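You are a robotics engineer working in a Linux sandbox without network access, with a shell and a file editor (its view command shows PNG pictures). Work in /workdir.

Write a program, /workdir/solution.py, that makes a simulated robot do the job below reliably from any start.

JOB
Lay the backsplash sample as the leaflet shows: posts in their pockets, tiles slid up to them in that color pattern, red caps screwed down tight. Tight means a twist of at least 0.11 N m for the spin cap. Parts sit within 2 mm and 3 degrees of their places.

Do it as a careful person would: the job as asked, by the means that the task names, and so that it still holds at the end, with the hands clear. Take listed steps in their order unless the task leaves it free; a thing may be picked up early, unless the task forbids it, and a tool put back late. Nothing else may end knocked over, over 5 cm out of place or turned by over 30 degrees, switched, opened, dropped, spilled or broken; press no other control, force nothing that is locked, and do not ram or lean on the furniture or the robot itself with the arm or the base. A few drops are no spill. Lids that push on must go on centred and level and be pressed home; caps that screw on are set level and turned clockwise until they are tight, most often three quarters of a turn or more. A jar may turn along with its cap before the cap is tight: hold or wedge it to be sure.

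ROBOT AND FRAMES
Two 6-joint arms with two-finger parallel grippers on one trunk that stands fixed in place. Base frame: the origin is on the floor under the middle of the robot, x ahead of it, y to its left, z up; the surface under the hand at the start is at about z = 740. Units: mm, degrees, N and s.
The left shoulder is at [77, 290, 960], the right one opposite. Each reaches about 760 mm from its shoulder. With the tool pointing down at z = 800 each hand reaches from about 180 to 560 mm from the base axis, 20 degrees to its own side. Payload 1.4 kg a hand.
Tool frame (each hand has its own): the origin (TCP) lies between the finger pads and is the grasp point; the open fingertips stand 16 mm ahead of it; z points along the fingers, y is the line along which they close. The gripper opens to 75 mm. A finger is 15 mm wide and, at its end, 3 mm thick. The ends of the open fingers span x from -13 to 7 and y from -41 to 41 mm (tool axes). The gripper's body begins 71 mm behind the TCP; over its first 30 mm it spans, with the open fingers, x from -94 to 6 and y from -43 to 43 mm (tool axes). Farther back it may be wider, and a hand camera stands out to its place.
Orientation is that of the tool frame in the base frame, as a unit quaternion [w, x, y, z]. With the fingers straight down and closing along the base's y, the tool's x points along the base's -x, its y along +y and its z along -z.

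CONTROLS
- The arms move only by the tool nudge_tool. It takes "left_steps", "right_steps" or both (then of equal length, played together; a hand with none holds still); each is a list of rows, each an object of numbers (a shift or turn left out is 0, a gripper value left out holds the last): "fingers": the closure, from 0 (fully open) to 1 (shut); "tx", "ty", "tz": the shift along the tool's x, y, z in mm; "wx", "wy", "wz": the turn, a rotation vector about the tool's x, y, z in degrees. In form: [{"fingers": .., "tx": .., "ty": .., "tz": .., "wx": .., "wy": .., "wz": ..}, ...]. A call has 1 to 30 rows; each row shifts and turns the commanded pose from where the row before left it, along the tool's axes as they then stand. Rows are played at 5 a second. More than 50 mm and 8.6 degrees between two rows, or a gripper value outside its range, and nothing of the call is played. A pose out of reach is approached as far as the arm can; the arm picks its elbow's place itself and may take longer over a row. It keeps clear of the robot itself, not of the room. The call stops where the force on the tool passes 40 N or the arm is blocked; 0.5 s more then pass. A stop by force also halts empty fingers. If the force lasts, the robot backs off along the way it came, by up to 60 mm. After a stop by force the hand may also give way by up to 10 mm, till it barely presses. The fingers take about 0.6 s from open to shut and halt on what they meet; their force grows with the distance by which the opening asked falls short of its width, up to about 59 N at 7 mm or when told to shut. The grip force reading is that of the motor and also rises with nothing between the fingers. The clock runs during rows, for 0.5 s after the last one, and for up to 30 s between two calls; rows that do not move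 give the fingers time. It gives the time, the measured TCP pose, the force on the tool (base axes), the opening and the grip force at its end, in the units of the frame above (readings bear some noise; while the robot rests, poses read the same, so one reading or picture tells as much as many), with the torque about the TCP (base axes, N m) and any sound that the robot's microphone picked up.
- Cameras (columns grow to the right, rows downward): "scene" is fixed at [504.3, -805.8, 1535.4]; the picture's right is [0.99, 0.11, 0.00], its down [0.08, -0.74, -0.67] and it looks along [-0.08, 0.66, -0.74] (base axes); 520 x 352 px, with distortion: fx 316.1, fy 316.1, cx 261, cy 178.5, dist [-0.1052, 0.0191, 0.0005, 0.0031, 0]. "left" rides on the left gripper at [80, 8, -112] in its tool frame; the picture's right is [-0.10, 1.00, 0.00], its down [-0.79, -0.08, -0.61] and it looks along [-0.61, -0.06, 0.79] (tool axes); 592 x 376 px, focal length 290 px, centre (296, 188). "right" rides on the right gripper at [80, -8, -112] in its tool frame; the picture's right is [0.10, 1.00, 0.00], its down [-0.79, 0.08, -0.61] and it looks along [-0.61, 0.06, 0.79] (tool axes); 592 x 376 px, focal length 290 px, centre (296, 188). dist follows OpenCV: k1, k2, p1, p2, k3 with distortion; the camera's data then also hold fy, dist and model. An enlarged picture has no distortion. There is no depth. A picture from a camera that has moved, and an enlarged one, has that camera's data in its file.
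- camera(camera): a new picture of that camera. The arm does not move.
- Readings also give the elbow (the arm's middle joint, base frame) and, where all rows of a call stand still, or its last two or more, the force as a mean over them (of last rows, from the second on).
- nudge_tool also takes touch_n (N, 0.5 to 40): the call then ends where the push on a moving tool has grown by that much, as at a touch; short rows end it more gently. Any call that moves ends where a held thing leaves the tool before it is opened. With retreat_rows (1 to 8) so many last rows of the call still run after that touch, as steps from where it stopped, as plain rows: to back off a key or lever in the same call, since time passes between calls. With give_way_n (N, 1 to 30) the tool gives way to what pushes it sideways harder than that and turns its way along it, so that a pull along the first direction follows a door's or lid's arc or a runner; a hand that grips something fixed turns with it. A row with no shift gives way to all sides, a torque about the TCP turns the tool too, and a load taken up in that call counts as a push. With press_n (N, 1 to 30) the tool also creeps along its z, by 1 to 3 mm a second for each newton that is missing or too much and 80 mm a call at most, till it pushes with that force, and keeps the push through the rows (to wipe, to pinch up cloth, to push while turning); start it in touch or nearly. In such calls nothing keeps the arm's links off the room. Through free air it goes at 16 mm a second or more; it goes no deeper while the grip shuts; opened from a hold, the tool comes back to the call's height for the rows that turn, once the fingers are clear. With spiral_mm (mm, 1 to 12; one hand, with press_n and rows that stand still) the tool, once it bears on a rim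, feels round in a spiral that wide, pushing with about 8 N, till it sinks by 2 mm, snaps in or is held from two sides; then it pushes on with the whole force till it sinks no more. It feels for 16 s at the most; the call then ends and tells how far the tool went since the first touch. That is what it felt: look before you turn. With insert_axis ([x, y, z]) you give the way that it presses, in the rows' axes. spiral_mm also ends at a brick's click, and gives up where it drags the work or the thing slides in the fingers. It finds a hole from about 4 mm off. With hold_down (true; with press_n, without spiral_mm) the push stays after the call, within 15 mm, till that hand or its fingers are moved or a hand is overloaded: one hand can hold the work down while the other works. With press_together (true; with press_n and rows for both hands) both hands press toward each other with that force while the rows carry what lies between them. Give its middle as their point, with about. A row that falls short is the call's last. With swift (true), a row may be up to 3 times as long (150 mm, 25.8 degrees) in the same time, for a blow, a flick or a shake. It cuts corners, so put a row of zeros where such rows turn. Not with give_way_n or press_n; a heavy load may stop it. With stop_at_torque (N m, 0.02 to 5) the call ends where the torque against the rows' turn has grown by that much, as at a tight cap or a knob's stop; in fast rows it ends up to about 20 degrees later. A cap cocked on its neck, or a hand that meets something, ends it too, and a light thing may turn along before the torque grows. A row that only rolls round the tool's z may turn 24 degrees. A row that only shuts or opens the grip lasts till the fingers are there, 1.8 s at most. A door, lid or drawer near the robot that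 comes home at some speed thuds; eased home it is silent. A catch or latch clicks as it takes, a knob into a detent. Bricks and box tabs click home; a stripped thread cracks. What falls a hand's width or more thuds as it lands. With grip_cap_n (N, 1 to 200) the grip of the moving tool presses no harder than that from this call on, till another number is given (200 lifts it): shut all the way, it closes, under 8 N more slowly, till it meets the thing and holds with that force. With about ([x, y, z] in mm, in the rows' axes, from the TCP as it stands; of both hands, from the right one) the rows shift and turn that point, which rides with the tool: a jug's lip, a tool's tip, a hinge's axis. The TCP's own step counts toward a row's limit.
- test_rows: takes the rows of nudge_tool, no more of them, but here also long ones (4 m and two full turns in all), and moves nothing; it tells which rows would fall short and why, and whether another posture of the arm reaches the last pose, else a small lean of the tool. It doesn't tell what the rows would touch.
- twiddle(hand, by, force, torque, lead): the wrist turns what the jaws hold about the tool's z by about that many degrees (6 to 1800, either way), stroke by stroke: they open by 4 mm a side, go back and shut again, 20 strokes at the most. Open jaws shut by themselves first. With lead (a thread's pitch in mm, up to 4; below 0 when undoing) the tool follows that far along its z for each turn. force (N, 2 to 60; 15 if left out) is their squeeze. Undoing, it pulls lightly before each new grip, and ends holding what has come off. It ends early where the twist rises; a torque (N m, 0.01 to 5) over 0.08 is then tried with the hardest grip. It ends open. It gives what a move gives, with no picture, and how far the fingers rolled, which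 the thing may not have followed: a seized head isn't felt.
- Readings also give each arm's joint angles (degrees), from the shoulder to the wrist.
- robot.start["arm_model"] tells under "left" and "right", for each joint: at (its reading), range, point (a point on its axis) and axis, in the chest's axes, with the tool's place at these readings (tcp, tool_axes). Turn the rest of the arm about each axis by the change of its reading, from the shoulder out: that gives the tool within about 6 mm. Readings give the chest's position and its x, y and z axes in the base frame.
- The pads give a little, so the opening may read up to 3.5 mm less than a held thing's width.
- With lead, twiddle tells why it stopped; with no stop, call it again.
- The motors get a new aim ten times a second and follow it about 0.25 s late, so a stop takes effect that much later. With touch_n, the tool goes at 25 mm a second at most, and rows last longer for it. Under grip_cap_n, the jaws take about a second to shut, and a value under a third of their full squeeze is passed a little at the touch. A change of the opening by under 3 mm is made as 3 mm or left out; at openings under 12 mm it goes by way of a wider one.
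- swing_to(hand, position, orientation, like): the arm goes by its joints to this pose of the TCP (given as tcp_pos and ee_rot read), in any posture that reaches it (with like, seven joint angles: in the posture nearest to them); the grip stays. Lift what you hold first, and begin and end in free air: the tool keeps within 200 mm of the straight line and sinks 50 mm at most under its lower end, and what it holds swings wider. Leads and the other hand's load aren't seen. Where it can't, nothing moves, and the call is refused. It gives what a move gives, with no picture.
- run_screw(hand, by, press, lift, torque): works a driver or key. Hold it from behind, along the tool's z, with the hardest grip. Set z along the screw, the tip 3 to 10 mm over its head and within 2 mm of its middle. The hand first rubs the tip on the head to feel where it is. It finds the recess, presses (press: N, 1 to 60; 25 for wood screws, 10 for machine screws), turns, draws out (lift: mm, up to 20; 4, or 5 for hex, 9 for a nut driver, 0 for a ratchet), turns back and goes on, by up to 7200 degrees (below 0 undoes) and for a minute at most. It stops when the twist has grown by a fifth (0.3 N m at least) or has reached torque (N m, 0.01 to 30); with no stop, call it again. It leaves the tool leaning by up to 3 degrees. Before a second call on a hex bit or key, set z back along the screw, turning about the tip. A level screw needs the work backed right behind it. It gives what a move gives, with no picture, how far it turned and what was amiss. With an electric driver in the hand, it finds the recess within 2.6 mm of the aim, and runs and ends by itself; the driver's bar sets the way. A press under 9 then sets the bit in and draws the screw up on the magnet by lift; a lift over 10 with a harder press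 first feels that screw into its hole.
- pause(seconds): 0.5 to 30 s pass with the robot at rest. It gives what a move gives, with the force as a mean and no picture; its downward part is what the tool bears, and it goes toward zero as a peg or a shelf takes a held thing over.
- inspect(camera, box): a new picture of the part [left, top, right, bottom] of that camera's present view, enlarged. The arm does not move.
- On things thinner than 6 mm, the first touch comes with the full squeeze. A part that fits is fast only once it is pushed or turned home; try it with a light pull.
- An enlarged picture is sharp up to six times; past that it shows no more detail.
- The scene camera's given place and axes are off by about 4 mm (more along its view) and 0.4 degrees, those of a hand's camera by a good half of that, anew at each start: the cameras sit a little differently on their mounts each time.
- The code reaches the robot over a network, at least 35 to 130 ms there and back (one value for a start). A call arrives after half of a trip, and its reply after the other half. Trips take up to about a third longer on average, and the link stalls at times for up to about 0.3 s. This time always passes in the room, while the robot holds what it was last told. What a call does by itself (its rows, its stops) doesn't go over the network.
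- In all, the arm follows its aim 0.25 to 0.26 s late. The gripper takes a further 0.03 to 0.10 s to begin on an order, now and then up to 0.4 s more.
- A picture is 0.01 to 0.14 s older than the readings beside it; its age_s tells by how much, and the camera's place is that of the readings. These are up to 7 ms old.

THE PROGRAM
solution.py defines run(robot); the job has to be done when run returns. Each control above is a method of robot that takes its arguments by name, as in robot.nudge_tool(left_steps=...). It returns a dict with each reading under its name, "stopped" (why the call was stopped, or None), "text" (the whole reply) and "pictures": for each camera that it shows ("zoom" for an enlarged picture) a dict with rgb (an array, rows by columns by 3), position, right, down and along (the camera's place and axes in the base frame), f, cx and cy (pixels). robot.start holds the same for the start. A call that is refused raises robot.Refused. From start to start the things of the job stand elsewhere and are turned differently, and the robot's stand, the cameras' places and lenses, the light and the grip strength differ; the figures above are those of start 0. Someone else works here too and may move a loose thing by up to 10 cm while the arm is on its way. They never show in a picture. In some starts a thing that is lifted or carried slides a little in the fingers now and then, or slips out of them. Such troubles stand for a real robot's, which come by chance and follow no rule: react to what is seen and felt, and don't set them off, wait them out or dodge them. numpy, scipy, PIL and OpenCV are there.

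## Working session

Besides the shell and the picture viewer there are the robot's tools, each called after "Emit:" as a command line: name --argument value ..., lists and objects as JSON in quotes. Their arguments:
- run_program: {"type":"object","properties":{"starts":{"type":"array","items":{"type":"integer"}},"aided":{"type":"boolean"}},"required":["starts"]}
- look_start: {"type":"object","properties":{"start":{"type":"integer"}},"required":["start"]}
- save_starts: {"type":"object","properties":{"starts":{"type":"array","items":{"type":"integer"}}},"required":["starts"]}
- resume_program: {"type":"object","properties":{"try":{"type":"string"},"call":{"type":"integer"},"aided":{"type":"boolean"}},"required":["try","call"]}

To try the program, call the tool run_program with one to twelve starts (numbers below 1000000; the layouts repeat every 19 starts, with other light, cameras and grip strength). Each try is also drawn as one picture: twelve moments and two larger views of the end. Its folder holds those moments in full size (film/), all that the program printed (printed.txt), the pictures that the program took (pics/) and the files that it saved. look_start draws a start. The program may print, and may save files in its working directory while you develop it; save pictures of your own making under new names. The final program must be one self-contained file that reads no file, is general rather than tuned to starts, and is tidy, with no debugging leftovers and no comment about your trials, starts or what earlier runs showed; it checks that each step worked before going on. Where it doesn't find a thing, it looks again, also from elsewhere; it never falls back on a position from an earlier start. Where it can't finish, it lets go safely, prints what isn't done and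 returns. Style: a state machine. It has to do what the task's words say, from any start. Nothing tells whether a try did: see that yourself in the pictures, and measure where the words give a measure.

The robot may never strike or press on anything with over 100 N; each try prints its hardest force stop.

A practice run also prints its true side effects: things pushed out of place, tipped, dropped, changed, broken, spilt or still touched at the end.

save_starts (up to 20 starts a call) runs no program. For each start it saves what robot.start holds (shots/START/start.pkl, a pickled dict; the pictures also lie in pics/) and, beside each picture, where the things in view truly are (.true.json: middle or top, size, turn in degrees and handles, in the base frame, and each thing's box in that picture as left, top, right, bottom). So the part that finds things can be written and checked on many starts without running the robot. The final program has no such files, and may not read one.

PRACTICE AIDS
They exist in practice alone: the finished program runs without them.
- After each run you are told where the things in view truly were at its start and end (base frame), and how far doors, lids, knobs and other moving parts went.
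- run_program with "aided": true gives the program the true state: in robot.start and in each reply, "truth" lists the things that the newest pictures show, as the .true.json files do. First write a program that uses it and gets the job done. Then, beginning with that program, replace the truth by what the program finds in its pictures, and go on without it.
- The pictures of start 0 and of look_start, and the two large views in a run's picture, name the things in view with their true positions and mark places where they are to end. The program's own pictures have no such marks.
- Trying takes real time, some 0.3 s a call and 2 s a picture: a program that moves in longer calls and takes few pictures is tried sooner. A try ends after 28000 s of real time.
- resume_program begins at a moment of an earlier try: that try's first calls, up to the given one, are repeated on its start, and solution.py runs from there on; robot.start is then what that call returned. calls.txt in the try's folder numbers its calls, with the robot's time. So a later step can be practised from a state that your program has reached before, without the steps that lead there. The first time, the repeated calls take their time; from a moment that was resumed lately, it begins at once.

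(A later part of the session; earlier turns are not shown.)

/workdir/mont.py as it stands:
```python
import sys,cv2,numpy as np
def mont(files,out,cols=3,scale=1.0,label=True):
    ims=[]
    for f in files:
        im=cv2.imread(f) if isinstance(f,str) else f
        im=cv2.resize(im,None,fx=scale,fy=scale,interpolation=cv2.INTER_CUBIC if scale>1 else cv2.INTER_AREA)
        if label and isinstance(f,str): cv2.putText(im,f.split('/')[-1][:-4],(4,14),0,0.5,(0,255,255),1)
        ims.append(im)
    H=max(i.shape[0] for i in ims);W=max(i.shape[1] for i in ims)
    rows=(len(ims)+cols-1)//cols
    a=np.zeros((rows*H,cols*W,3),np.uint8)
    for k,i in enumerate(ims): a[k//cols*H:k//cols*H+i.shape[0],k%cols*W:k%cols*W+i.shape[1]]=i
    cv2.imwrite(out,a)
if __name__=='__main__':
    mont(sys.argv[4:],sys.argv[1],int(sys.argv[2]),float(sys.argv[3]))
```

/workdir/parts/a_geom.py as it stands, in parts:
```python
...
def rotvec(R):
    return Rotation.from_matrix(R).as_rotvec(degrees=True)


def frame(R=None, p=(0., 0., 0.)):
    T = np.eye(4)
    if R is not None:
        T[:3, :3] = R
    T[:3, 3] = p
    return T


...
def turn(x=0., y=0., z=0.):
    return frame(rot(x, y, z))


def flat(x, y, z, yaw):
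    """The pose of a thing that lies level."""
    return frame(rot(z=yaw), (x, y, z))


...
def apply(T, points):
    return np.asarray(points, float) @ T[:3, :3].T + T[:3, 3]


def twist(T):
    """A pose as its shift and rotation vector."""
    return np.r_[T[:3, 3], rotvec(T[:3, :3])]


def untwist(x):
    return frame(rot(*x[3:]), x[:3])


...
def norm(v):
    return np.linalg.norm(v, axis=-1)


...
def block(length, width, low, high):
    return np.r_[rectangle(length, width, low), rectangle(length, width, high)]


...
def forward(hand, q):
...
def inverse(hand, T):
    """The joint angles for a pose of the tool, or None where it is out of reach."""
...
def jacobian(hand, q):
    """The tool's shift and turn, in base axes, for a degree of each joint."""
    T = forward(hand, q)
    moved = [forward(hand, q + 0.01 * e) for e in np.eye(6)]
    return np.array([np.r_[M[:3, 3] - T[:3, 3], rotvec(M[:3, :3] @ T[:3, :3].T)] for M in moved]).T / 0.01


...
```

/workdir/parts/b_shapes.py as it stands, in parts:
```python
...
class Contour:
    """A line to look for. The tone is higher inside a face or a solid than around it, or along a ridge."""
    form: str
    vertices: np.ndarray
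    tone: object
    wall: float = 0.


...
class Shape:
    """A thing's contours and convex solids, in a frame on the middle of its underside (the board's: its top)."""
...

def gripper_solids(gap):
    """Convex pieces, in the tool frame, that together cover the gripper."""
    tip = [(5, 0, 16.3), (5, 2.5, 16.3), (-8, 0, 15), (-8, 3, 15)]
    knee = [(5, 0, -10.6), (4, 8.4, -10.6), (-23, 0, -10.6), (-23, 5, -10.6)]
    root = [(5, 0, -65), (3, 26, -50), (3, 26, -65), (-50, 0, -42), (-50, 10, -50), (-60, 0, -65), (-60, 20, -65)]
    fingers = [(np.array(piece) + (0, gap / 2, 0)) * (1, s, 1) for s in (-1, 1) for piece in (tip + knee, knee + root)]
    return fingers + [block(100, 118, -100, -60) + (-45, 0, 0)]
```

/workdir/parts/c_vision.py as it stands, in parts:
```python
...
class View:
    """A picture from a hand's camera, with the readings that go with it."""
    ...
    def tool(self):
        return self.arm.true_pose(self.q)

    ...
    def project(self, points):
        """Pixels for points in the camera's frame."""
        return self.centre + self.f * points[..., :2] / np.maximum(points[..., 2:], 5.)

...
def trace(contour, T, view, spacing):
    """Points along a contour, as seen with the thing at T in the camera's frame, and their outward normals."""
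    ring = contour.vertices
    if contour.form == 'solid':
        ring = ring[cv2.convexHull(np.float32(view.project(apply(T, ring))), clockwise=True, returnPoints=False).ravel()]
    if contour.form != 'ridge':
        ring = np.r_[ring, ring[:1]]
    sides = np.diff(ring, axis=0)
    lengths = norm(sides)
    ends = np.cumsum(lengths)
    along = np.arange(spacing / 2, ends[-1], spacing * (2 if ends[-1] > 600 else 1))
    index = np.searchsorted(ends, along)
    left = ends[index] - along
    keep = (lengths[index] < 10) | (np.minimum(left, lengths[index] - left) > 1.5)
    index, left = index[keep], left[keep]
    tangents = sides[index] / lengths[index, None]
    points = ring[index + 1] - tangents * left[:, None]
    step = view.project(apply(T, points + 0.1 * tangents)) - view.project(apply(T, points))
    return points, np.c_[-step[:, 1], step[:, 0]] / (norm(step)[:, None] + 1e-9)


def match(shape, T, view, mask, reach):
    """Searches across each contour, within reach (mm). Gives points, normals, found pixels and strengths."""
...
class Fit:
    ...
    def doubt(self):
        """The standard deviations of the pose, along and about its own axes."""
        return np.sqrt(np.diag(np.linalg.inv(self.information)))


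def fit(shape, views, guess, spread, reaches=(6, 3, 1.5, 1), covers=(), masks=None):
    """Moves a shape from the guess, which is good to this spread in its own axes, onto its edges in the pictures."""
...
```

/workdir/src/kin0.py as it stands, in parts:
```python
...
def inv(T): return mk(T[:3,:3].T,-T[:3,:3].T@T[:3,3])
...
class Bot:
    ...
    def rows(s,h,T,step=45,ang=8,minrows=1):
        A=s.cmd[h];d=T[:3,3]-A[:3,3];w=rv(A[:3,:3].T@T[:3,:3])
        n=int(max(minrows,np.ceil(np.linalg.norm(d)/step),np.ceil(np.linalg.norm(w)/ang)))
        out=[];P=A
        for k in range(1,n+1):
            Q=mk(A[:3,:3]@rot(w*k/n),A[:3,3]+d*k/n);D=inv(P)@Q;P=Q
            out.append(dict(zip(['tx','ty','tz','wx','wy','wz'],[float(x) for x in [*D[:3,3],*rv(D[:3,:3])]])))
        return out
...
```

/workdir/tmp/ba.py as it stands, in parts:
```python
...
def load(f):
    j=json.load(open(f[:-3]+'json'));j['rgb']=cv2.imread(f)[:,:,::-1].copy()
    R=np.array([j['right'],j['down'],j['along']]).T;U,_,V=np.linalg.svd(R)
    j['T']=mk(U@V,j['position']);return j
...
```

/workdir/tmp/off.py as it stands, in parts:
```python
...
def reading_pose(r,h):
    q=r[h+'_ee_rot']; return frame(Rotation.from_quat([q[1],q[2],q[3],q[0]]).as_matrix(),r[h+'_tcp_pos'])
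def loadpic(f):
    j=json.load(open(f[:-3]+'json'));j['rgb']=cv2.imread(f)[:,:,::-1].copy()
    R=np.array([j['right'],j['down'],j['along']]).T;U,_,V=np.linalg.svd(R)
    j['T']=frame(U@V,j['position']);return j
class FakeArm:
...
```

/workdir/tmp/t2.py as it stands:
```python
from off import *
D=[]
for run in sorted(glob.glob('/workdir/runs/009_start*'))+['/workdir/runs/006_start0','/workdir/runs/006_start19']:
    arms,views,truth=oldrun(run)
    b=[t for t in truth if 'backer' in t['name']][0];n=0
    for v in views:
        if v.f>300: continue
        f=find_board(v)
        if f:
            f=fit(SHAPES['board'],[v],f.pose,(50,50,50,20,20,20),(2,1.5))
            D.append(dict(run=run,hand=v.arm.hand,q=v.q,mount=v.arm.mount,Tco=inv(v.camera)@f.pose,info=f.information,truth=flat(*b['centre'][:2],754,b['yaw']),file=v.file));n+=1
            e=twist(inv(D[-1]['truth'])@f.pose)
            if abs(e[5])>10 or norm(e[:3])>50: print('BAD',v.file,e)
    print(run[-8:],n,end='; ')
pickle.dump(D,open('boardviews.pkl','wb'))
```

```bash
cd /workdir/tmp && cat > t3.py <<'E'
from off import *
from scipy.optimize import least_squares
D=pickle.load(open(sys.argv[1] if len(sys.argv)>1 else 'boardviews.pkl','rb'))
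def axes(hand,q):
    T=forward(hand,q);J=jacobian(hand,q);return T,J
def grav(hand,q):
    T,J=axes(hand,q);c=T[:3,:3]@[-30,0,-110.]
    Jc=J[:3]+np.cross(np.radians(J[3:].T),c).T
    return -np.degrees(Jc[2])/100   # lever in 100 mm
for d in D: d['g']=grav(d['hand'],d['q']);d['J']=jacobian(d['hand'],d['q'])
def solve(S,gain,flex,mount=True,show=False):
    def unpack(x): return x[:6],x[6:12],x[12:15],x[15:21],x[21:27]
    qm=np.mean([d['q'] for d in S],0);gm=np.mean([d['g'] for d in S],0)
    def errs(x):
        dl,m,b,ga,fl=unpack(x);o=[]
        for d in S:
            TB=d['truth']@flat(b[0],b[1],0,b[2]);tool=forward(d['hand'],d['q']+dl+ga*(d['q']-qm)/57+fl*(d['g']-gm))
            o.append((twist(inv(TB)@tool@d['mount']@untwist(m)@d['Tco']),tool,TB@inv(d['Tco'])@inv(d['mount']@untwist(m))))
        return o
    Ls=[np.linalg.cholesky(np.linalg.inv(np.linalg.inv(d['info'])+np.diag([.2,.2,.2,.05,.05,.05])**2)).T for d in S]
    def F(x):
        return np.r_[np.concatenate([L@e[0] for L,e in zip(Ls,errs(x))]),x[:6]/3,x[6:9]/(2 if mount else .01),x[9:12]/(.25 if mount else .001),x[12:15]/.4,x[15:21]/(gain or 1e-3),x[21:27]/(flex or 1e-3)]
    o=least_squares(F,np.zeros(27));E=errs(o.x)
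    R=np.array([np.r_[e[2][:3,3]-e[1][:3,3],rotvec(e[2][:3,:3]@e[1][:3,:3].T)] for e in E])
    if show:
        for d,e,r in zip(S,E,R): print('  ',d['q'].round(0),r,inverse(d['hand'],e[2])-inverse(d['hand'],e[1]))
    return o,R
for key in sorted({(d['run'],d['hand']) for d in D}):
    S=[d for d in D if (d['run'],d['hand'])==key]
    if len(S)<5: continue
    print(key,len(S))
    for gain,flex in ((0,0),(2,0),(0,2),(2,2)):
        o,R=solve(S,gain,flex,show=(gain==flex==0 and '006_start0' in key[0]))
        print(gain,flex,'cost %.0f'%o.cost,R.std(0),'d',o.x[:6],'m',o.x[6:9],'g',o.x[15:21] if gain else '','f',o.x[21:] if flex else '')
E
python3 t3.py
```

```text
('/workdir/runs/006_start0', 'right') 11
   [ 30.  24.  91.  56.  -1. -10.] [-0.49 -0.44  0.79 -0.01  0.07 -0.16] [-0.04 -0.12 -0.01  0.19  0.01 -0.12]
   [ 29.  25.  94.  55.  -8. -53.] [-0.65  1.29  0.47  0.03 -0.04  0.2 ] [ 0.22 -0.05 -0.04  0.04  0.01 -0.02]
   [32. 25. 94. 52.  5. 37.] [-0.45 -0.59  0.07 -0.1  -0.17 -0.17] [ 0.03 -0.23  0.33 -0.21 -0.21 -0.18]
   [33. 25. 94. 58.  9. 81.] [-0.62 -0.35 -0.14 -0.15 -0.15 -0.35] [ 0.1  -0.19  0.32 -0.26 -0.22 -0.44]
   [ 26.  33. 104.  41.   0.  89.] [-0.49  0.93  0.34  0.33  0.02  0.  ] [ 0.02 -0.17  0.13 -0.09  0.31 -0.02]
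   [24. 39. 95. 45.  0. 46.] [-0.39  0.78  0.06  0.35 -0.32 -0.01] [ 0.04 -0.39  0.59 -0.64  0.2  -0.05]
   [20. 42. 90. 48.  0.  5.] [-0.15  0.58  0.29  0.23 -0.3   0.16] [ 0.05 -0.34  0.46 -0.48  0.12  0.11]
   [ 16.  42.  92.  47.   0. -35.] [-0.41  0.3   0.23 -0.07 -0.69  0.18] [ 0.17 -0.64  0.94 -0.95 -0.25  0.01]
   [ 13.  36. 102.  43.   0. -78.] [ 0.45  0.26  0.44  0.02 -0.26  0.16] [ 0.05 -0.14  0.1  -0.21 -0.04  0.11]
   [ 40.  44.  85.  50.   0. -16.] [ 0.96 -0.86 -1.12 -0.1  -0.17 -0.36] [-0.13  0.06  0.14 -0.28 -0.19 -0.23]
   [ 43.  28. 116.  13.  -7. -17.] [ 0.72 -0.57 -1.25 -0.44  0.05 -0.03] [-0.    0.4  -0.36  0.29 -0.28  0.09]
0 0 cost 238 [0.54 0.69 0.61 0.22 0.21 0.2 ] d [-1.01 -0.51  1.67 -0.9   1.77 -1.25] m [ 0.22  0.78 -2.88] g  f 
2 0 cost 121 [0.34 0.48 0.65 0.16 0.16 0.12] d [-1.02  0.04  0.46 -0.15  1.81 -1.21] m [ 0.49 -0.09 -1.63] g [-1.16 -0.74 -0.5  -0.8  -1.63 -0.04] f 
0 2 cost 194 [0.43 0.65 0.53 0.14 0.16 0.2 ] d [-0.98 -0.81  1.66 -0.75  1.71 -0.89] m [ 0.32 -0.64 -1.86] g  f [-0.    0.35  0.06  1.    2.13  0.24]
2 2 cost 79 [0.21 0.51 0.4  0.13 0.15 0.12] d [-1.01 -0.42  0.45  0.14  1.77 -0.91] m [ 0.61 -2.03  0.13] g [-1.12 -1.54  0.38 -0.22 -1.68 -0.07] f [-0.    1.5  -0.19  0.85  1.81  0.22]
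('/workdir/runs/006_start19', 'right') 12
0 0 cost 238 [0.48 0.66 0.74 0.18 0.17 0.2 ] d [-1.16 -0.55  1.74 -0.86  1.82 -1.2 ] m [ 1.84  1.47 -2.84] g  f 
2 0 cost 133 [0.29 0.44 0.74 0.15 0.16 0.16] d [-1.18 -0.01  0.71 -0.3   1.86 -1.19] m [ 2.    1.24 -2.07] g [-1.07 -0.49 -0.45 -0.55 -1.56 -0.01] f 
0 2 cost 209 [0.42 0.62 0.63 0.15 0.13 0.2 ] d [-1.15 -0.9   1.88 -0.78  1.79 -1.02] m [ 1.94  0.43 -1.91] g  f [-0.    0.52  0.02  0.73  1.56  0.17]
2 2 cost 92 [0.27 0.48 0.49 0.14 0.11 0.15] d [-1.17 -0.5   0.66  0.06  1.83 -1.02] m [ 2.09 -0.84  0.  ] g [-1.04 -1.83  0.71  0.13 -1.54 -0.04] f [ 0.    1.96 -0.34  0.62  1.74  0.35]
('/workdir/runs/009_start11', 'right') 5
0 0 cost 267 [0.53 1.58 1.78 0.07 0.25 0.07] d [ 1.5   1.44 -2.02  4.13 -1.57  4.39] m [-3.85  4.87 12.61] g  f 
2 0 cost 56 [1.32 0.74 1.66 0.26 0.44 0.09] d [ 1.18  1.92 -0.95  2.11 -1.96  4.19] m [-0.93  5.18  4.29] g [-1.35 -2.44 -1.15 -1.03  1.31 -1.44] f 
0 2 cost 141 [0.63 1.22 1.5  0.12 0.17 0.08] d [ 1.02  0.48  0.18  2.3  -1.67  4.43] m [-1.61  7.98  9.62] g  f [-0.    0.05 -1.57  3.8   1.91  0.21]
2 2 cost 42 [1.05 0.4  1.23 0.16 0.32 0.1 ] d [ 1.23  2.14 -1.52  2.06 -1.84  4.25] m [-0.83  3.9   3.75] g [-1.29  0.84 -0.72 -0.1   4.17 -1.22] f [-0.   -0.67 -3.07  2.83  5.15  0.4 ]
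('/workdir/runs/009_start16', 'left') 5
0 0 cost 75 [1.37 1.27 2.27 0.22 0.37 0.11] d [-0.21  1.34 -0.46  0.02  0.67  1.43] m [ 1.05 -4.61 -4.85] g  f 
2 0 cost 21 [0.57 0.49 1.08 0.14 0.12 0.1 ] d [ 0.14 -0.42  1.83 -1.09  0.15  1.01] m [-0.03 -1.15 -0.49] g [ 0.23 -0.8  -1.31 -2.67 -0.51  0.31] f 
0 2 cost 22 [0.38 0.39 0.93 0.12 0.11 0.1 ] d [-0.11 -0.05  1.   -0.71  0.15  1.02] m [ 1.56 -2.15 -0.14] g  f [-0.    0.    0.64  2.06  1.42  0.25]
2 2 cost 17 [0.51 0.64 1.02 0.11 0.11 0.11] d [-0.04 -0.36  1.48 -1.01  0.16  0.95] m [ 1.15 -1.02 -0.14] g [ 0.29  0.18 -0.95 -1.97  1.76  0.43] f [ 0.   -0.23 -0.39  1.2   2.84  0.14]
('/workdir/runs/009_start2', 'left') 5
0 0 cost 92 [0.99 1.27 1.52 0.23 0.39 0.11] d [ 0.94  0.75  0.47 -0.3  -1.7  -2.36] m [-2.26  2.62 -4.61] g  f 
2 0 cost 27 [0.76 0.55 0.66 0.11 0.18 0.07] d [ 1.29 -0.65  1.65 -0.7  -2.27 -2.58] m [-3.97  2.75  0.38] g [ 0.06 -0.61 -1.09 -3.21 -2.27  0.48] f 
0 2 cost 33 [0.49 0.28 0.46 0.09 0.19 0.12] d [ 0.92 -0.77  1.7  -0.74 -2.15 -2.73] m [-1.34  3.67  1.72] g  f [0.   0.07 0.46 1.98 2.24 0.27]
2 2 cost 18 [0.66 0.66 0.52 0.11 0.16 0.09] d [ 1.05 -0.54  1.22 -0.63 -2.37 -2.64] m [-2.2   2.41  0.88] g [ 0.05  0.67  0.12 -1.04 -0.32  0.6 ] f [-0.   -0.12 -0.09  2.83  2.85  0.16]
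('/workdir/runs/009_start4', 'right') 5
0 0 cost 94 [1.86 1.58 2.09 0.11 0.26 0.15] d [-0.52  1.17 -2.07  3.31  1.18  1.8 ] m [0.13 0.82 4.18] g  f 
2 0 cost 24 [1.31 0.5  1.86 0.12 0.22 0.18] d [-0.57  0.78 -0.41  1.51  1.31  1.91] m [0.41 3.11 2.43] g [-0.82 -0.92 -0.72  1.68 -1.62 -0.94] f 
0 2 cost 47 [1.79 0.87 2.11 0.08 0.17 0.17] d [-0.93 -0.14  0.38  1.41  1.43  2.21] m [1.18 4.87 5.35] g  f [-0.    0.01 -0.36  2.76  2.54 -0.55]
2 2 cost 20 [1.33 0.53 1.82 0.1  0.18 0.17] d [-0.63  0.8  -0.6   1.42  1.33  1.94] m [0.93 2.55 2.23] g [-0.75 -0.04 -0.21  1.98 -0.1  -0.77] f [ 0.   -0.13 -0.37  1.34  2.53 -0.07]
```

```bash
cd /workdir && python3 - <<'E'
s=open('parts/c_vision.py').read()
s=s.replace("""    if contour.form != 'ridge':
        ring = np.r_[ring, ring[:1]]""","""    if contour.form in ('solid', 'face'):
        ring = np.r_[ring, ring[:1]]""")
open('parts/c_vision.py','w').write(s)
s=open('parts/b_shapes.py').read()
s=s.replace("block(100, 118, -100, -60) + (-45, 0, 0)","block(100, 92, -100, -69) + (-44, 0, 0)")
s=s.replace("Tone is higher inside a face or a solid than around it","x").replace('''"""A line to look for. The tone is higher inside a face or a solid than around it, or along a ridge."""''','''"""A line to look for: the tone is higher inside a face or a solid, left of an edge, or along a ridge."""''')
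open('parts/b_shapes.py','w').write(s)
E
cd tmp && cat > t4.py <<'E'
from off import *
from scipy.optimize import least_squares
V0=np.array([(2.2,25,-50),(3.1,7.9,-10.6),(4.5,1.8,16),(4.5,0,16),(-7.5,0,14.3),(-20,0,-6),(-38,0,-35)])
def fshape(V,gap):
    a=V+(0,gap/2,0)
    return Shape([Contour('edge',a[::-1],dark),Contour('edge',a*(1,-1,1),dark)],[],1.,(0,0))
views=[]
for s in range(19):
    st=pickle.load(open(f'/workdir/shots/{s}/start.pkl','rb'))
    for h in SIDE:
        j=loadpic(f'/workdir/shots/{s}/pics/000_{h}.png');a=FakeArm(h);T=reading_pose(st,h);a.q=inverse(h,T);a.gap=st[h+'_finger_gap'];a.mount=inv(T)@j['T']
        v=View(j,a);v.s=s;views.append(v)
for h in SIDE: print(np.mean([twist(v.arm.mount) for v in views if v.arm.hand==h],0),np.std([twist(v.arm.mount) for v in views if v.arm.hand==h],0))
Z=[np.zeros((376,592),np.uint8)];V=V0.copy()
for it in range(4):
    fs=[fit(fshape(V,v.gap),[v],v.tool,(2,2,2,.25,.25,.25),(4,2,1),masks=Z) for v in views]
    E=np.array([twist(inv(v.tool)@f.pose) for v,f in zip(views,fs)]);print('mean',E.mean(0),'std',E.std(0),'support',np.mean([f.support for f in fs]),min(f.support for f in fs),fs[0].doubt())
    m=E.mean(0)*1.;rows=[];rhs=[]
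    for v,f in zip(views,fs):
        T=inv(v.camera)@f.pose;M=match(fshape(V,v.gap),T,v,Z[0],1.5);M=M[M[:,7]>.5]
        S=apply(T,M[:,:3]);miss=((v.project(S)-M[:,5:7])*M[:,3:5]).sum(1)*S[:,2]/v.f
        pull=np.c_[M[:,3:5],-(M[:,3:5]*S[:,:2]).sum(1)/S[:,2]]@T[:3,:3];miss=miss-pull@m[:3]
        sg=np.sign(M[:,1]);P=M[:,:3].copy();P[:,1]=abs(P[:,1])-v.gap/2;pull[:,1]*=sg
        for p,u,r in zip(P,pull,miss):
            d=np.diff(V,axis=0);t=np.clip(((p-V[:-1])*d).sum(1)/(d*d).sum(1),0,1);k=norm(V[:-1]+t[:,None]*d-p).argmin()
            row=np.zeros((len(V),3));row[k]=(1-t[k])*u;row[k+1]=t[k]*u;w=1/np.sqrt(1+(r/.3)**2);rows.append(row.ravel()*w);rhs.append(-r*w)
    A=np.array(rows);W=np.ones((len(V),3))*3;W[:,2]=30;W[3:,1]=30;W=np.diag(W.ravel())
    V=V+np.linalg.lstsq(np.r_[A,W],np.r_[rhs,W@(V0-V).ravel()],rcond=None)[0].reshape(-1,3);print(np.std(rhs))
print(V.round(2).tolist());print(E[:8]);print([round(f.support,2) for f in fs])
out=[]
for v,f in list(zip(views,fs))[:4]:
    im=cv2.resize(np.uint8(255*(v.rgb[120:300,60:530,::-1]/255)**.6),None,fx=2,fy=2,interpolation=cv2.INTER_CUBIC);T=inv(v.camera)@f.pose
    for c in fshape(V,v.gap).contours:
        P,n=trace(c,T,v,2.)
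        for u in (v.project(apply(T,P))-(60,120))*2: im[int(u[1]),int(u[0])]=(0,0,255)
    out.append(im)
mont(out,'m.png',2,1)
E
python3 t4.py
```

```text
[  79.48    7.81 -111.68  -28.41  -31.37   91.76] [0.33 0.37 0.19 0.09 0.05 0.07]
[  79.36   -7.67 -112.31  -30.55  -27.72   81.07] [0.65 0.67 0.2  0.07 0.06 0.05]
mean [-1.27  0.35 -0.43 -0.04 -0.05  0.02] std [1.72 1.18 2.49 0.15 0.06 0.09] support 0.252734778121775 0.0392156862745098 [0.37 0.22 1.36 0.23 0.24 0.24]
0.22205639692363077
mean [-1.34  0.32 -0.58 -0.02 -0.02  0.01] std [1.77 1.16 2.47 0.14 0.06 0.08] support 0.2440660474716202 0.054901960784313725 [0.4  0.22 1.48 0.24 0.24 0.24]
0.21845684404764185
mean [-1.36  0.36 -0.46 -0.01 -0.02  0.01] std [1.58 1.2  2.6  0.12 0.07 0.07] support 0.24270148026315788 0.08203125 [0.36 0.2  1.4  0.24 0.24 0.25]
0.2230156927766313
mean [-1.41  0.42 -0.43 -0.02 -0.01  0.01] std [1.49 1.13 2.53 0.13 0.07 0.08] support 0.23900928792569653 0.08235294117647059 [0.34 0.2  1.39 0.24 0.25 0.25]
0.21832804913096684
[[1.88, 24.69, -50.0], [1.89, 6.34, -10.6], [4.06, 1.36, 16.0], [4.45, 0.0, 16.0], [-7.5, -0.0, 14.3], [-20.1, -0.01, -6.0], [-38.09, -0.0, -35.0]]
[[ 0.97 -1.44 -0.18  0.04  0.07  0.01]
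 [-3.47  0.46 -0.9  -0.07 -0.03  0.02]
 [-0.74  1.73 -0.29  0.    0.01 -0.  ]
 [-1.65 -0.39 -1.58  0.02 -0.02 -0.  ]
 [-3.3   0.68  1.05  0.05  0.08 -0.03]
 [-2.86  0.38  3.96  0.02 -0.02 -0.02]
 [-0.99  1.2  -6.6  -0.02 -0.04  0.01]
 [-0.27 -1.19 -2.7  -0.13 -0.09  0.11]]
[np.float64(0.16), np.float64(0.22), np.float64(0.16), np.float64(0.3), np.float64(0.16), np.float64(0.21), np.float64(0.24), np.float64(0.26), np.float64(0.29), np.float64(0.2), np.float64(0.08), np.float64(0.25), np.float64(0.2), np.float64(0.21), np.float64(0.3), np.float64(0.29), np.float64(0.3), np.float64(0.15), np.float64(0.22), np.float64(0.28), np.float64(0.09), np.float64(0.41), np.float64(0.26), np.float64(0.24), np.float64(0.35), np.float64(0.32), np.float64(0.32), np.float64(0.29), np.float64(0.25), np.float64(0.26), np.float64(0.17), np.float64(0.3), np.float64(0.27), np.float64(0.25), np.float64(0.22), np.float64(0.14), np.float64(0.17), np.float64(0.3)]
```

View /workdir/tmp/m.png

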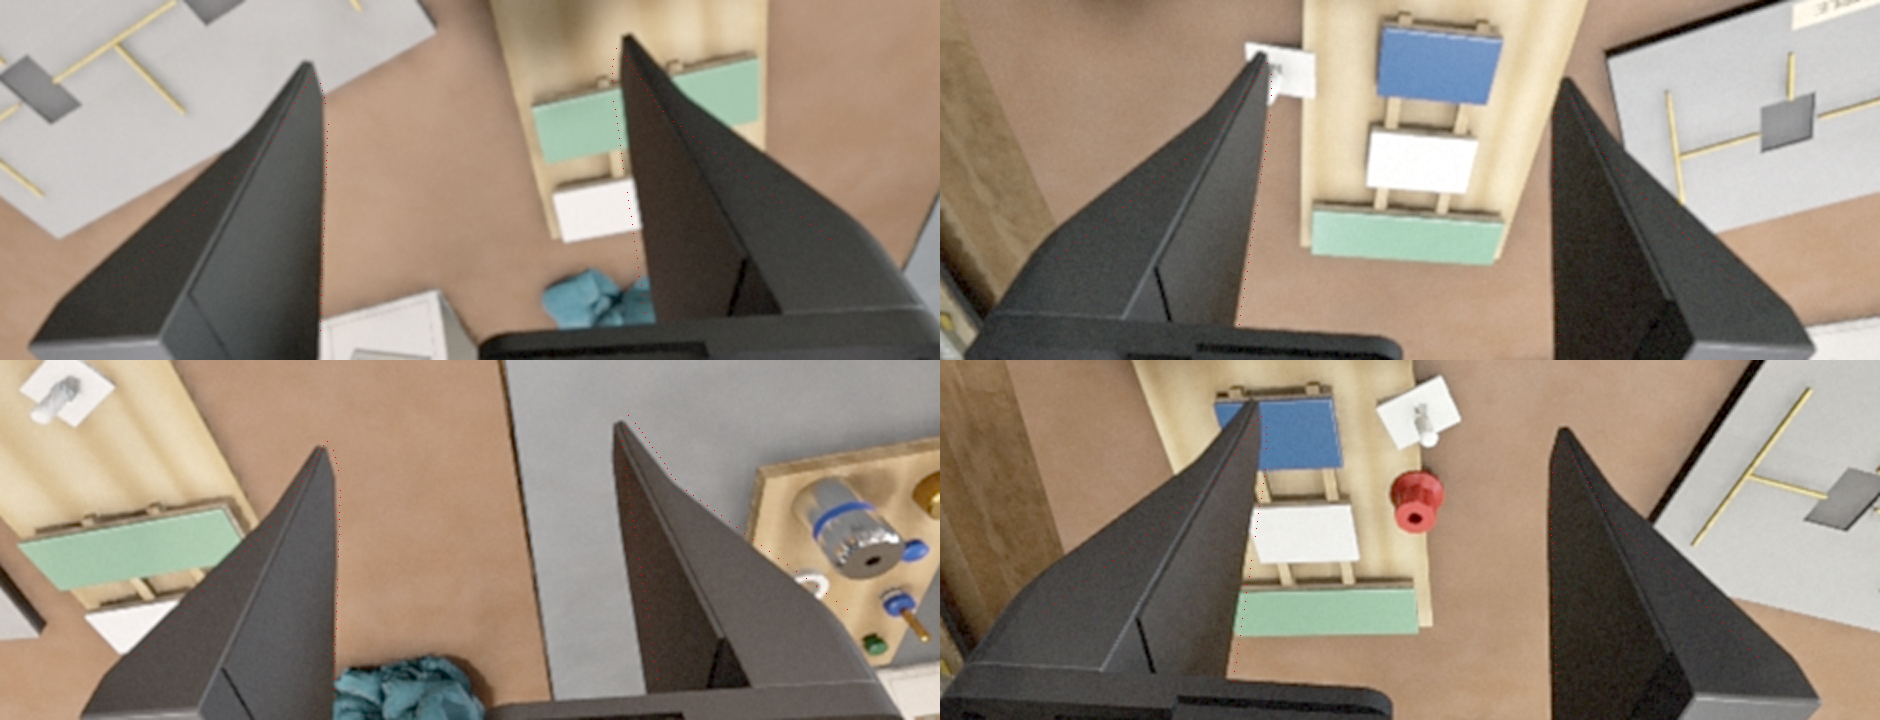

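```bash
cd /workdir/tmp && cat > t5.py <<'E'
from off import *
def joints(r,h):
    j=r[h+'_joint angles'];s=1 if h=='right' else -1
    return np.array([s*j[0],j[1],j[3],j[4],-s*(j[5]-90),-s*j[6]])
A={h:[] for h in SIDE}
for run in sorted(glob.glob('/workdir/runs/009_start*'))+['/workdir/runs/006_start0']:
    log=pickle.load(open(run+'/log.pkl','rb'));files=[f for f in sorted(glob.glob(run+'/pics/*.png')) if '/000_' not in f];k=0
    for l in log:
        if 'left_tcp_pos' in l['r']: r=l['r']
        if l['name'] in('camera','inspect'):
            f=files[k];k+=1;h=l['args']['camera']
            if l['name']=='inspect': continue
            j=json.load(open(f[:-3]+'json'));R=np.array([j['right'],j['down'],j['along']]).T;U,_,V=np.linalg.svd(R);C=frame(U@V,j['position'])
            T=reading_pose(r,h);F=forward(h,joints(r,h))
            A[h].append(np.r_[twist(inv(T)@C),twist(inv(F)@C),twist(inv(F)@T)])
for h in A:
    a=np.array(A[h]);print(h,a.mean(0),'\n',a.std(0))
print(a[-11:,:6]);print({k:v for k,v in j.items()},{k:v for k,v in r.items() if k.startswith('right') or 'chest' in k})
E
python3 t5.py; python3 - <<'E'
import cv2,numpy as np
a=cv2.imread('/workdir/tmp/m.png')[:360,:940]
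m=(a[...,2]==255)&(a[...,0]==0);m=cv2.dilate(np.uint8(m),np.ones((2,2)))>0;a[m]=(0,0,255)
cv2.imwrite('/workdir/tmp/m2.png',cv2.resize(a,None,fx=1.5,fy=1.5))
E
```

```text
left [  79.57    7.73 -111.59  -28.45  -31.38   91.74   79.56    7.72 -111.61  -28.44  -31.37   91.74    0.01   -0.02   -0.02    0.      0.01   -0.  ] 
 [0.34 0.34 0.16 0.08 0.08 0.07 0.34 0.34 0.21 0.09 0.07 0.07 0.22 0.22 0.21 0.06 0.07 0.07]
right [  79.37   -7.76 -112.28  -30.58  -27.73   81.09   79.32   -7.74 -112.27  -30.56  -27.73   81.07   -0.03    0.01    0.02    0.01    0.01   -0.01] 
 [0.75 0.67 0.21 0.09 0.08 0.06 0.8  0.7  0.24 0.08 0.08 0.07 0.21 0.24 0.22 0.06 0.06 0.06]
[[  79.     -8.91 -112.15  -30.7   -27.76   81.06]
 [  80.62   -8.16 -112.59  -30.55  -27.76   81.01]
 [  80.24   -7.32 -112.96  -30.5   -27.61   81.24]
 [  80.41   -7.62 -112.34  -30.63  -27.67   81.17]
 [  80.54   -7.99 -112.38  -30.48  -27.76   81.17]
 [  80.16   -8.77 -112.16  -30.47  -27.79   81.06]
 [  79.42   -8.83 -112.21  -30.61  -27.81   80.98]
 [  78.48   -8.02 -112.28  -30.54  -27.83   81.12]
 [  79.81   -9.03 -112.42  -30.54  -27.67   81.11]
 [  79.97   -8.94 -112.67  -30.43  -27.76   81.04]
 [  80.43   -7.24 -112.21  -30.52  -27.64   81.12]]
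{'position': [390.3, -109.9, 909.1], 'right': [-0.8666, -0.499, -0.0057], 'down': [-0.395, 0.679, 0.6188], 'along': [-0.3049, 0.5385, -0.7855], 'f': 289.7, 'cx': 296.0, 'cy': 188.0, 'age_s': 0.116} {'right_tcp_pos': [350.6, -38.3, 797.7], 'right_ee_rot': [-0.005, 0.84, -0.542, -0.003], 'right_wrist_force': [-1.6, -2.5, -0.1], 'right_mean force': [-2.17, -2.03, 0.46], 'right_moment': [0.05, -0.02, -0.02], 'right_finger_gap': 75.1, 'right_finger_force': 0.0, 'right_joint angles': [47.8, 39.0, 0.0, 94.9, 45.5, 89.6, -66.6], 'right_elbow': [185.0, -162.2, 1165.1], "right joints allow a turn about the tool's z of": [190.0, -50.0], 'chest position': [0.0, -0.2, 960.0], 'chest axes': [[1.0, 0.0, 0.0], [0.0, 1.0, 0.0], [0.0, 0.0, 1.0]]}
```

View /workdir/tmp/m2.png

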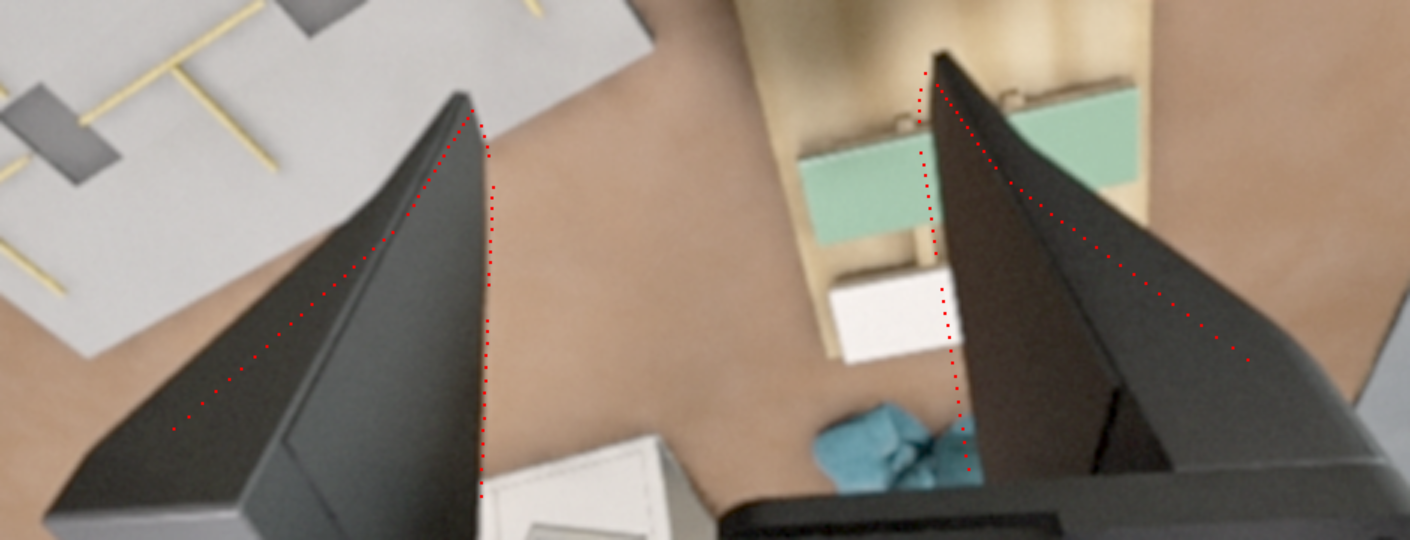

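```bash
cd /workdir/tmp && sed -i "s/Contour('edge',a\[::-1\],dark),Contour('edge',a\*(1,-1,1),dark)/Contour('edge',a,dark),Contour('edge',(a*(1,-1,1))[::-1],dark)/; s/a.mount=inv(T)@j\['T'\]$/a.mount=inv(T)@j['T'];a.mount[:3,3]=(80,8*SIDE[h],-112)/; s/im\[int(u\[1\]),int(u\[0\])\]=(0,0,255)/cv2.circle(im,(int(u[0]),int(u[1])),1,(0,0,255),-1)/; s/round(f.support,2) for/float(round(f.support,2)) for/" t4.py && python3 t4.py
```

```text
[  80.      8.   -112.    -28.41  -31.37   91.76] [0.   0.   0.   0.09 0.05 0.07]
[  80.     -8.   -112.    -30.55  -27.72   81.07] [0.   0.   0.   0.07 0.06 0.05]
mean [ 1.7  -0.26  2.56 -0.01 -0.01  0.02] std [1.87 1.48 1.58 0.16 0.14 0.11] support 0.8622291021671827 0.7450980392156863 [0.12 0.13 0.33 0.15 0.16 0.21]
0.19764756343137982
mean [ 0.36 -0.23  0.58 -0.05  0.01  0.03] std [1.92 1.5  1.65 0.16 0.07 0.08] support 0.9494324045407635 0.8588235294117647 [0.12 0.11 0.27 0.15 0.16 0.2 ]
0.17788654971511889
mean [ 0.17 -0.23  0.19 -0.05  0.09  0.04] std [1.93 1.49 1.68 0.17 0.1  0.08] support 0.975418196654427 0.8914728682170543 [0.11 0.11 0.26 0.15 0.15 0.2 ]
0.172418945558617
mean [ 0.08 -0.23  0.09 -0.05  0.1   0.04] std [1.93 1.49 1.68 0.17 0.1  0.08] support 0.9805985552115581 0.9019607843137255 [0.11 0.11 0.25 0.15 0.15 0.2 ]
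0.17192501645044964
[[4.06, 26.2, -50.0], [4.84, 8.63, -10.59], [5.86, 2.36, 16.0], [4.91, 0.01, 16.0], [-6.74, 0.03, 14.29], [-20.75, -0.02, -6.0], [-38.84, -0.01, -34.99]]
[[ 5.2  -0.57 -3.57 -0.19 -0.03  0.14]
 [-1.64  0.43  0.19  0.12  0.06  0.02]
 [-4.86 -1.01  0.96 -0.11  0.2  -0.03]
 [ 1.85 -1.18 -0.55  0.09  0.1   0.05]
 [ 0.3   1.64  0.27 -0.24  0.05  0.04]
 [ 0.25  0.03  1.1  -0.06 -0.02  0.13]
 [-0.18  2.81 -1.03 -0.17  0.17  0.07]
 [-1.95 -1.34  1.92  0.13  0.14 -0.  ]]
[1.0, 1.0, 0.99, 0.98, 0.99, 0.99, 0.9, 0.98, 1.0, 0.98, 0.99, 0.99, 1.0, 1.0, 0.98, 0.99, 0.93, 0.99, 0.97, 0.99, 0.99, 0.96, 0.96, 0.98, 1.0, 1.0, 0.98, 1.0, 0.96, 0.98, 0.94, 0.99, 0.96, 0.99, 0.98, 0.99, 0.99, 0.98]
```

View /workdir/tmp/m.png

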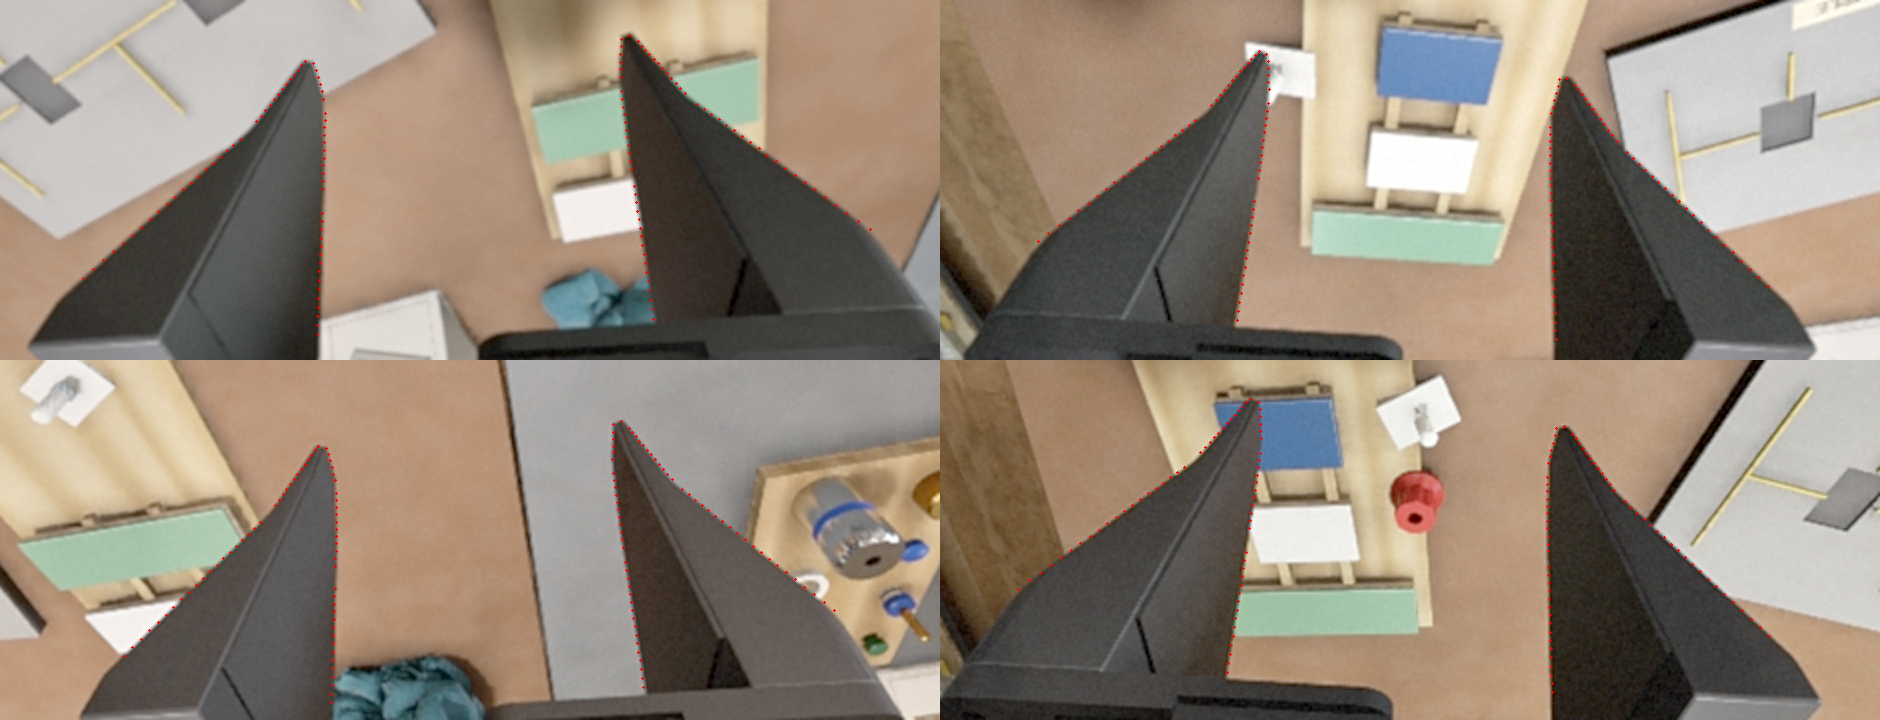

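```bash
cd /workdir && python3 - <<'E'
s=open('parts/b_shapes.py').read()
i=s.index('def gripper_solids')
s=s[:i]+'''def finger_shape(gap):
    """The outline of the two fingers as the hand's camera sees it, in the tool frame."""
    line = np.array([(4.06, 26.2, -50), (4.84, 8.63, -10.6), (5.86, 2.36, 16), (4.91, 0, 16), (-6.74, 0, 14.3),
                     (-20.75, 0, -6), (-38.84, 0, -35)]) + (0, gap / 2, 0)
    return Shape([Contour('edge', line, dark), Contour('edge', line[::-1] * (1, -1, 1), dark)], [], 1., (0., 0.))


def gripper_solids(gap):
    """Convex pieces, in the tool frame, that together cover the gripper."""
    tip = [(6, 0, 16.2), (6, 2.5, 16.2), (-7, 0, 14.5), (-7, 3, 14.5)]
    knee = [(5, 0, -10.6), (5, 8.7, -10.6), (-24, 0, -10.6), (-24, 5, -10.6)]
    root = [(5, 0, -69), (4.2, 26.5, -50), (4.2, 26.5, -69), (-50, 0, -42), (-50, 10, -50), (-60, 0, -69), (-60, 20, -69)]
    fingers = [(np.array(piece) + (0, gap / 2, 0)) * (1, s, 1) for s in (-1, 1) for piece in (tip + knee, knee + root)]
    return fingers + [block(100, 92, -100, -69) + (-44, 0, 0)]

'''
open('parts/b_shapes.py','w').write(s)
E
cd tmp && cat >> off.py <<'E'
def startview(run,h,arm):
    st=pickle.load(open(run+'/start.pkl','rb')) if os.path.exists(run+'/start.pkl') else pickle.load(open('/workdir/shots/0/start.pkl','rb'))
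    j=loadpic(f'{run}/pics/000_{h}.png');T=reading_pose(st,h);arm.q=inverse(h,T);arm.gap=st[h+'_finger_gap'];arm.mount=inv(T)@j['T'];arm.mount[:3,3]=(80,8*SIDE[h],-112)
    v=View(j,arm);f=fit(finger_shape(v.gap),[v],v.tool,(2,2,2,.25,.25,.25),(6,4,2,1),masks=[np.zeros((376,592),np.uint8)])
    arm.mount=inv(f.pose)@v.camera;return f
E
sed -i 's/    b=\[t for t in truth/    for h in SIDE: startview(run,h,arms[h])\n    b=[t for t in truth/' t2.py && python3 t2.py && cat > t6.py <<'E'
from off import *
D=pickle.load(open('boardviews.pkl','rb'))
keys=sorted({(d['run'],d['hand']) for d in D});runs=sorted({d['run'] for d in D})
def shared(q,h):
    T=forward(h,q);J=jacobian(h,q);F=[]
    def lever(c): return -np.degrees((J[:3]+np.cross(np.radians(J[3:].T),T[:3,:3]@c).T)[2])/100
    g=lever([-44,0,-110.]);gx=lever([56,0,-110.])-g
    for j in (1,2,3,4): F.append(np.eye(6)[j]*g[j])
    for j in (3,4): F.append(np.eye(6)[j]*gx[j])
    return np.array(F).T
from scipy.optimize import least_squares
QM=np.array([0,35,90,50,0,0.])
for d in D: d['F']=shared(d['q'],d['hand']);d['L']=np.linalg.cholesky(np.linalg.inv(np.linalg.inv(d['info'])+np.diag([.3,.3,.3,.07,.07,.07])**2)).T
Fm=np.mean([d['F'] for d in D],0);ns=6
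for gain,flex in ((.001,.001),(1.2,.001),(.001,3),(1.2,3),(.6,3)):
    n=ns+len(keys)*15+3*len(runs);x=np.zeros(n)
    sig=np.r_[np.full(ns,flex),np.tile(np.r_[np.full(6,2.),np.full(6,gain),np.full(3,.25)],len(keys)),np.full(3*len(runs),.35)]
    for it in range(3):
        H=np.diag(1/sig**2);g=x/sig**2;c=0;R=[]
        for d in D:
            k=ns+15*keys.index((d['run'],d['hand']));b=ns+15*len(keys)+3*runs.index(d['run']);idx=np.r_[0:ns,k:k+15,b:b+3]
            def r(y):
                tool=forward(d['hand'],d['q']+(d['F']-Fm)@y[:ns]+y[ns:ns+6]+y[ns+6:ns+12]*(d['q']-QM)/57)
                return twist(inv(d['truth']@flat(y[-3],y[-2],0,y[-1]))@tool@turn(*y[ns+12:ns+15])@d['mount']@d['Tco'])
            y=x[idx];r0=r(y);J=d['L']@np.array([(r(y+.01*e)-r0)/.01 for e in np.eye(len(y))]).T
            H[np.ix_(idx,idx)]+=J.T@J;g[idx]+=J.T@d['L']@r0;c+=((d['L']@r0)**2).sum();R.append(r0)
        x=x-np.linalg.solve(H,g)
    X=x[ns:ns+15*len(keys)].reshape(-1,15)
    print(gain,flex,'chi2 %.0f prior %.0f n %d ev %.0f'%(c,((x/sig)**2).sum(),6*len(D),c+((x/sig)**2).sum()+np.linalg.slogdet(H*sig[:,None]*sig)[1]),np.std(R,0),'flex',x[:ns],'\n  mean',X.mean(0),'\n  std',X.std(0))
E
python3 t6.py
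```

```text
9_start1 7; _start11 7; _start14 7; _start15 7; _start16 9; 9_start2 8; 9_start3 5; 9_start4 9; 9_start5 7; 9_start7 7; 9_start8 8; 9_start9 7; 6_start0 12; _start19 12; 0.001 0.001 chi2 4182 prior 1693 n 672 ev 7207 [1.92 1.7  1.76 0.38 0.3  0.23] flex [ 0.  0.  0.  0. -0.  0.] 
  mean [-0.06  1.41 -1.79  1.83  0.2   0.26 -0.    0.   -0.   -0.   -0.    0.    0.22 -0.82  0.03] 
  std [0.95 1.14 1.38 2.22 1.5  2.11 0.   0.   0.   0.   0.   0.   0.44 0.5  0.32]
1.2 0.001 chi2 1330 prior 694 n 672 ev 3806 [0.9  0.74 0.85 0.31 0.23 0.19] flex [ 0.  0.  0.  0. -0.  0.] 
  mean [-0.13  0.88 -1.35  0.9   0.19  0.31 -0.82 -1.08 -0.78  0.28 -2.25 -0.36  0.08 -0.46  0.03] 
  std [0.78 1.43 1.88 1.73 1.43 2.18 0.96 1.04 0.39 1.84 1.73 0.96 0.27 0.36 0.16]
0.001 3 chi2 3409 prior 1242 n 672 ev 6034 [1.65 1.35 1.47 0.31 0.24 0.21] flex [ 0.07 -0.17  1.31  6.09  0.25  0.6 ] 
  mean [-0.03  0.7  -0.78  0.8   0.1   0.22 -0.    0.   -0.    0.    0.    0.   -0.01 -0.15 -0.02] 
  std [0.91 1.1  1.26 2.19 1.41 2.11 0.   0.   0.   0.   0.   0.   0.36 0.44 0.32]
1.2 3 chi2 1030 prior 436 n 672 ev 3289 [0.78 0.65 0.78 0.26 0.21 0.18] flex [ 0.04 -0.17  1.45  8.33  0.33  0.46] 
  mean [-0.01  0.67 -0.88  0.43  0.14  0.24 -0.61 -0.55 -0.35  0.31 -0.04 -0.21 -0.04 -0.04  0.01] 
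  std [0.69 1.44 1.88 1.72 1.37 2.17 0.94 0.96 0.39 1.77 1.74 0.91 0.28 0.31 0.15]
0.6 3 chi2 1194 prior 546 n 672 ev 3420 [0.87 0.75 0.88 0.26 0.22 0.19] flex [-0.07 -0.11  1.5   7.51  0.36  0.5 ] 
  mean [ 0.    0.75 -0.88  0.58  0.13  0.23 -0.53 -0.16 -0.3   0.08 -0.01 -0.13 -0.04 -0.05  0.  ] 
  std [0.7  1.49 1.93 2.29 1.38 2.15 0.82 0.76 0.3  0.65 0.65 0.72 0.29 0.36 0.18]
```

```bash
cd /workdir/tmp && python3 - <<'E'
s=open('t6.py').read()
s=s.replace("for j in (1,2,3,4): F.append(np.eye(6)[j]*g[j])","for j in (3,4): F.append(np.eye(6)[j]*g[j])\n    for j in (3,4): F.append(np.eye(6)[j]*np.tanh((g[j]+CX*gx[j])/W))")
s=s.replace("D=pickle","CX,W=float(sys.argv[1]),float(sys.argv[2])\nD=pickle").replace("((.001,.001),(1.2,.001),(.001,3),(1.2,3),(.6,3))","((.8,3),)").replace(""",'\\n  mean',X.mean(0),'\\n  std',X.std(0))""",",CX,W)")
open('t7.py','w').write(s)
E
for cx in 0 0.08 0.16; do (python3 t7.py $cx 0.02 & python3 t7.py $cx 0.08; wait); done
```

```text
0.8 3 chi2 1123 prior 491 n 672 ev 3355 [0.83 0.71 0.83 0.26 0.21 0.19] flex [1.08 6.12 0.04 0.06 0.35 0.48] 0.0 0.02
0.8 3 chi2 1125 prior 486 n 672 ev 3347 [0.83 0.71 0.83 0.26 0.21 0.19] flex [1.07 1.59 0.04 0.58 0.35 0.47] 0.0 0.08
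0.8 3 chi2 1123 prior 489 n 672 ev 3353 [0.83 0.71 0.84 0.26 0.21 0.19] flex [ 1.91  7.49 -0.07  0.04  0.44  0.43] 0.08 0.02
0.8 3 chi2 1122 prior 484 n 672 ev 3342 [0.82 0.71 0.83 0.26 0.22 0.19] flex [ 2.44  5.22 -0.17  0.29  0.47  0.24] 0.08 0.08
0.8 3 chi2 1110 prior 492 n 672 ev 3344 [0.83 0.7  0.82 0.26 0.21 0.19] flex [ 1.96  7.79 -0.11  0.01  0.48  0.46] 0.16 0.02
0.8 3 chi2 1096 prior 485 n 672 ev 3319 [0.82 0.69 0.81 0.26 0.21 0.19] flex [ 3.07  7.2  -0.32  0.09  0.64  0.37] 0.16 0.08
```

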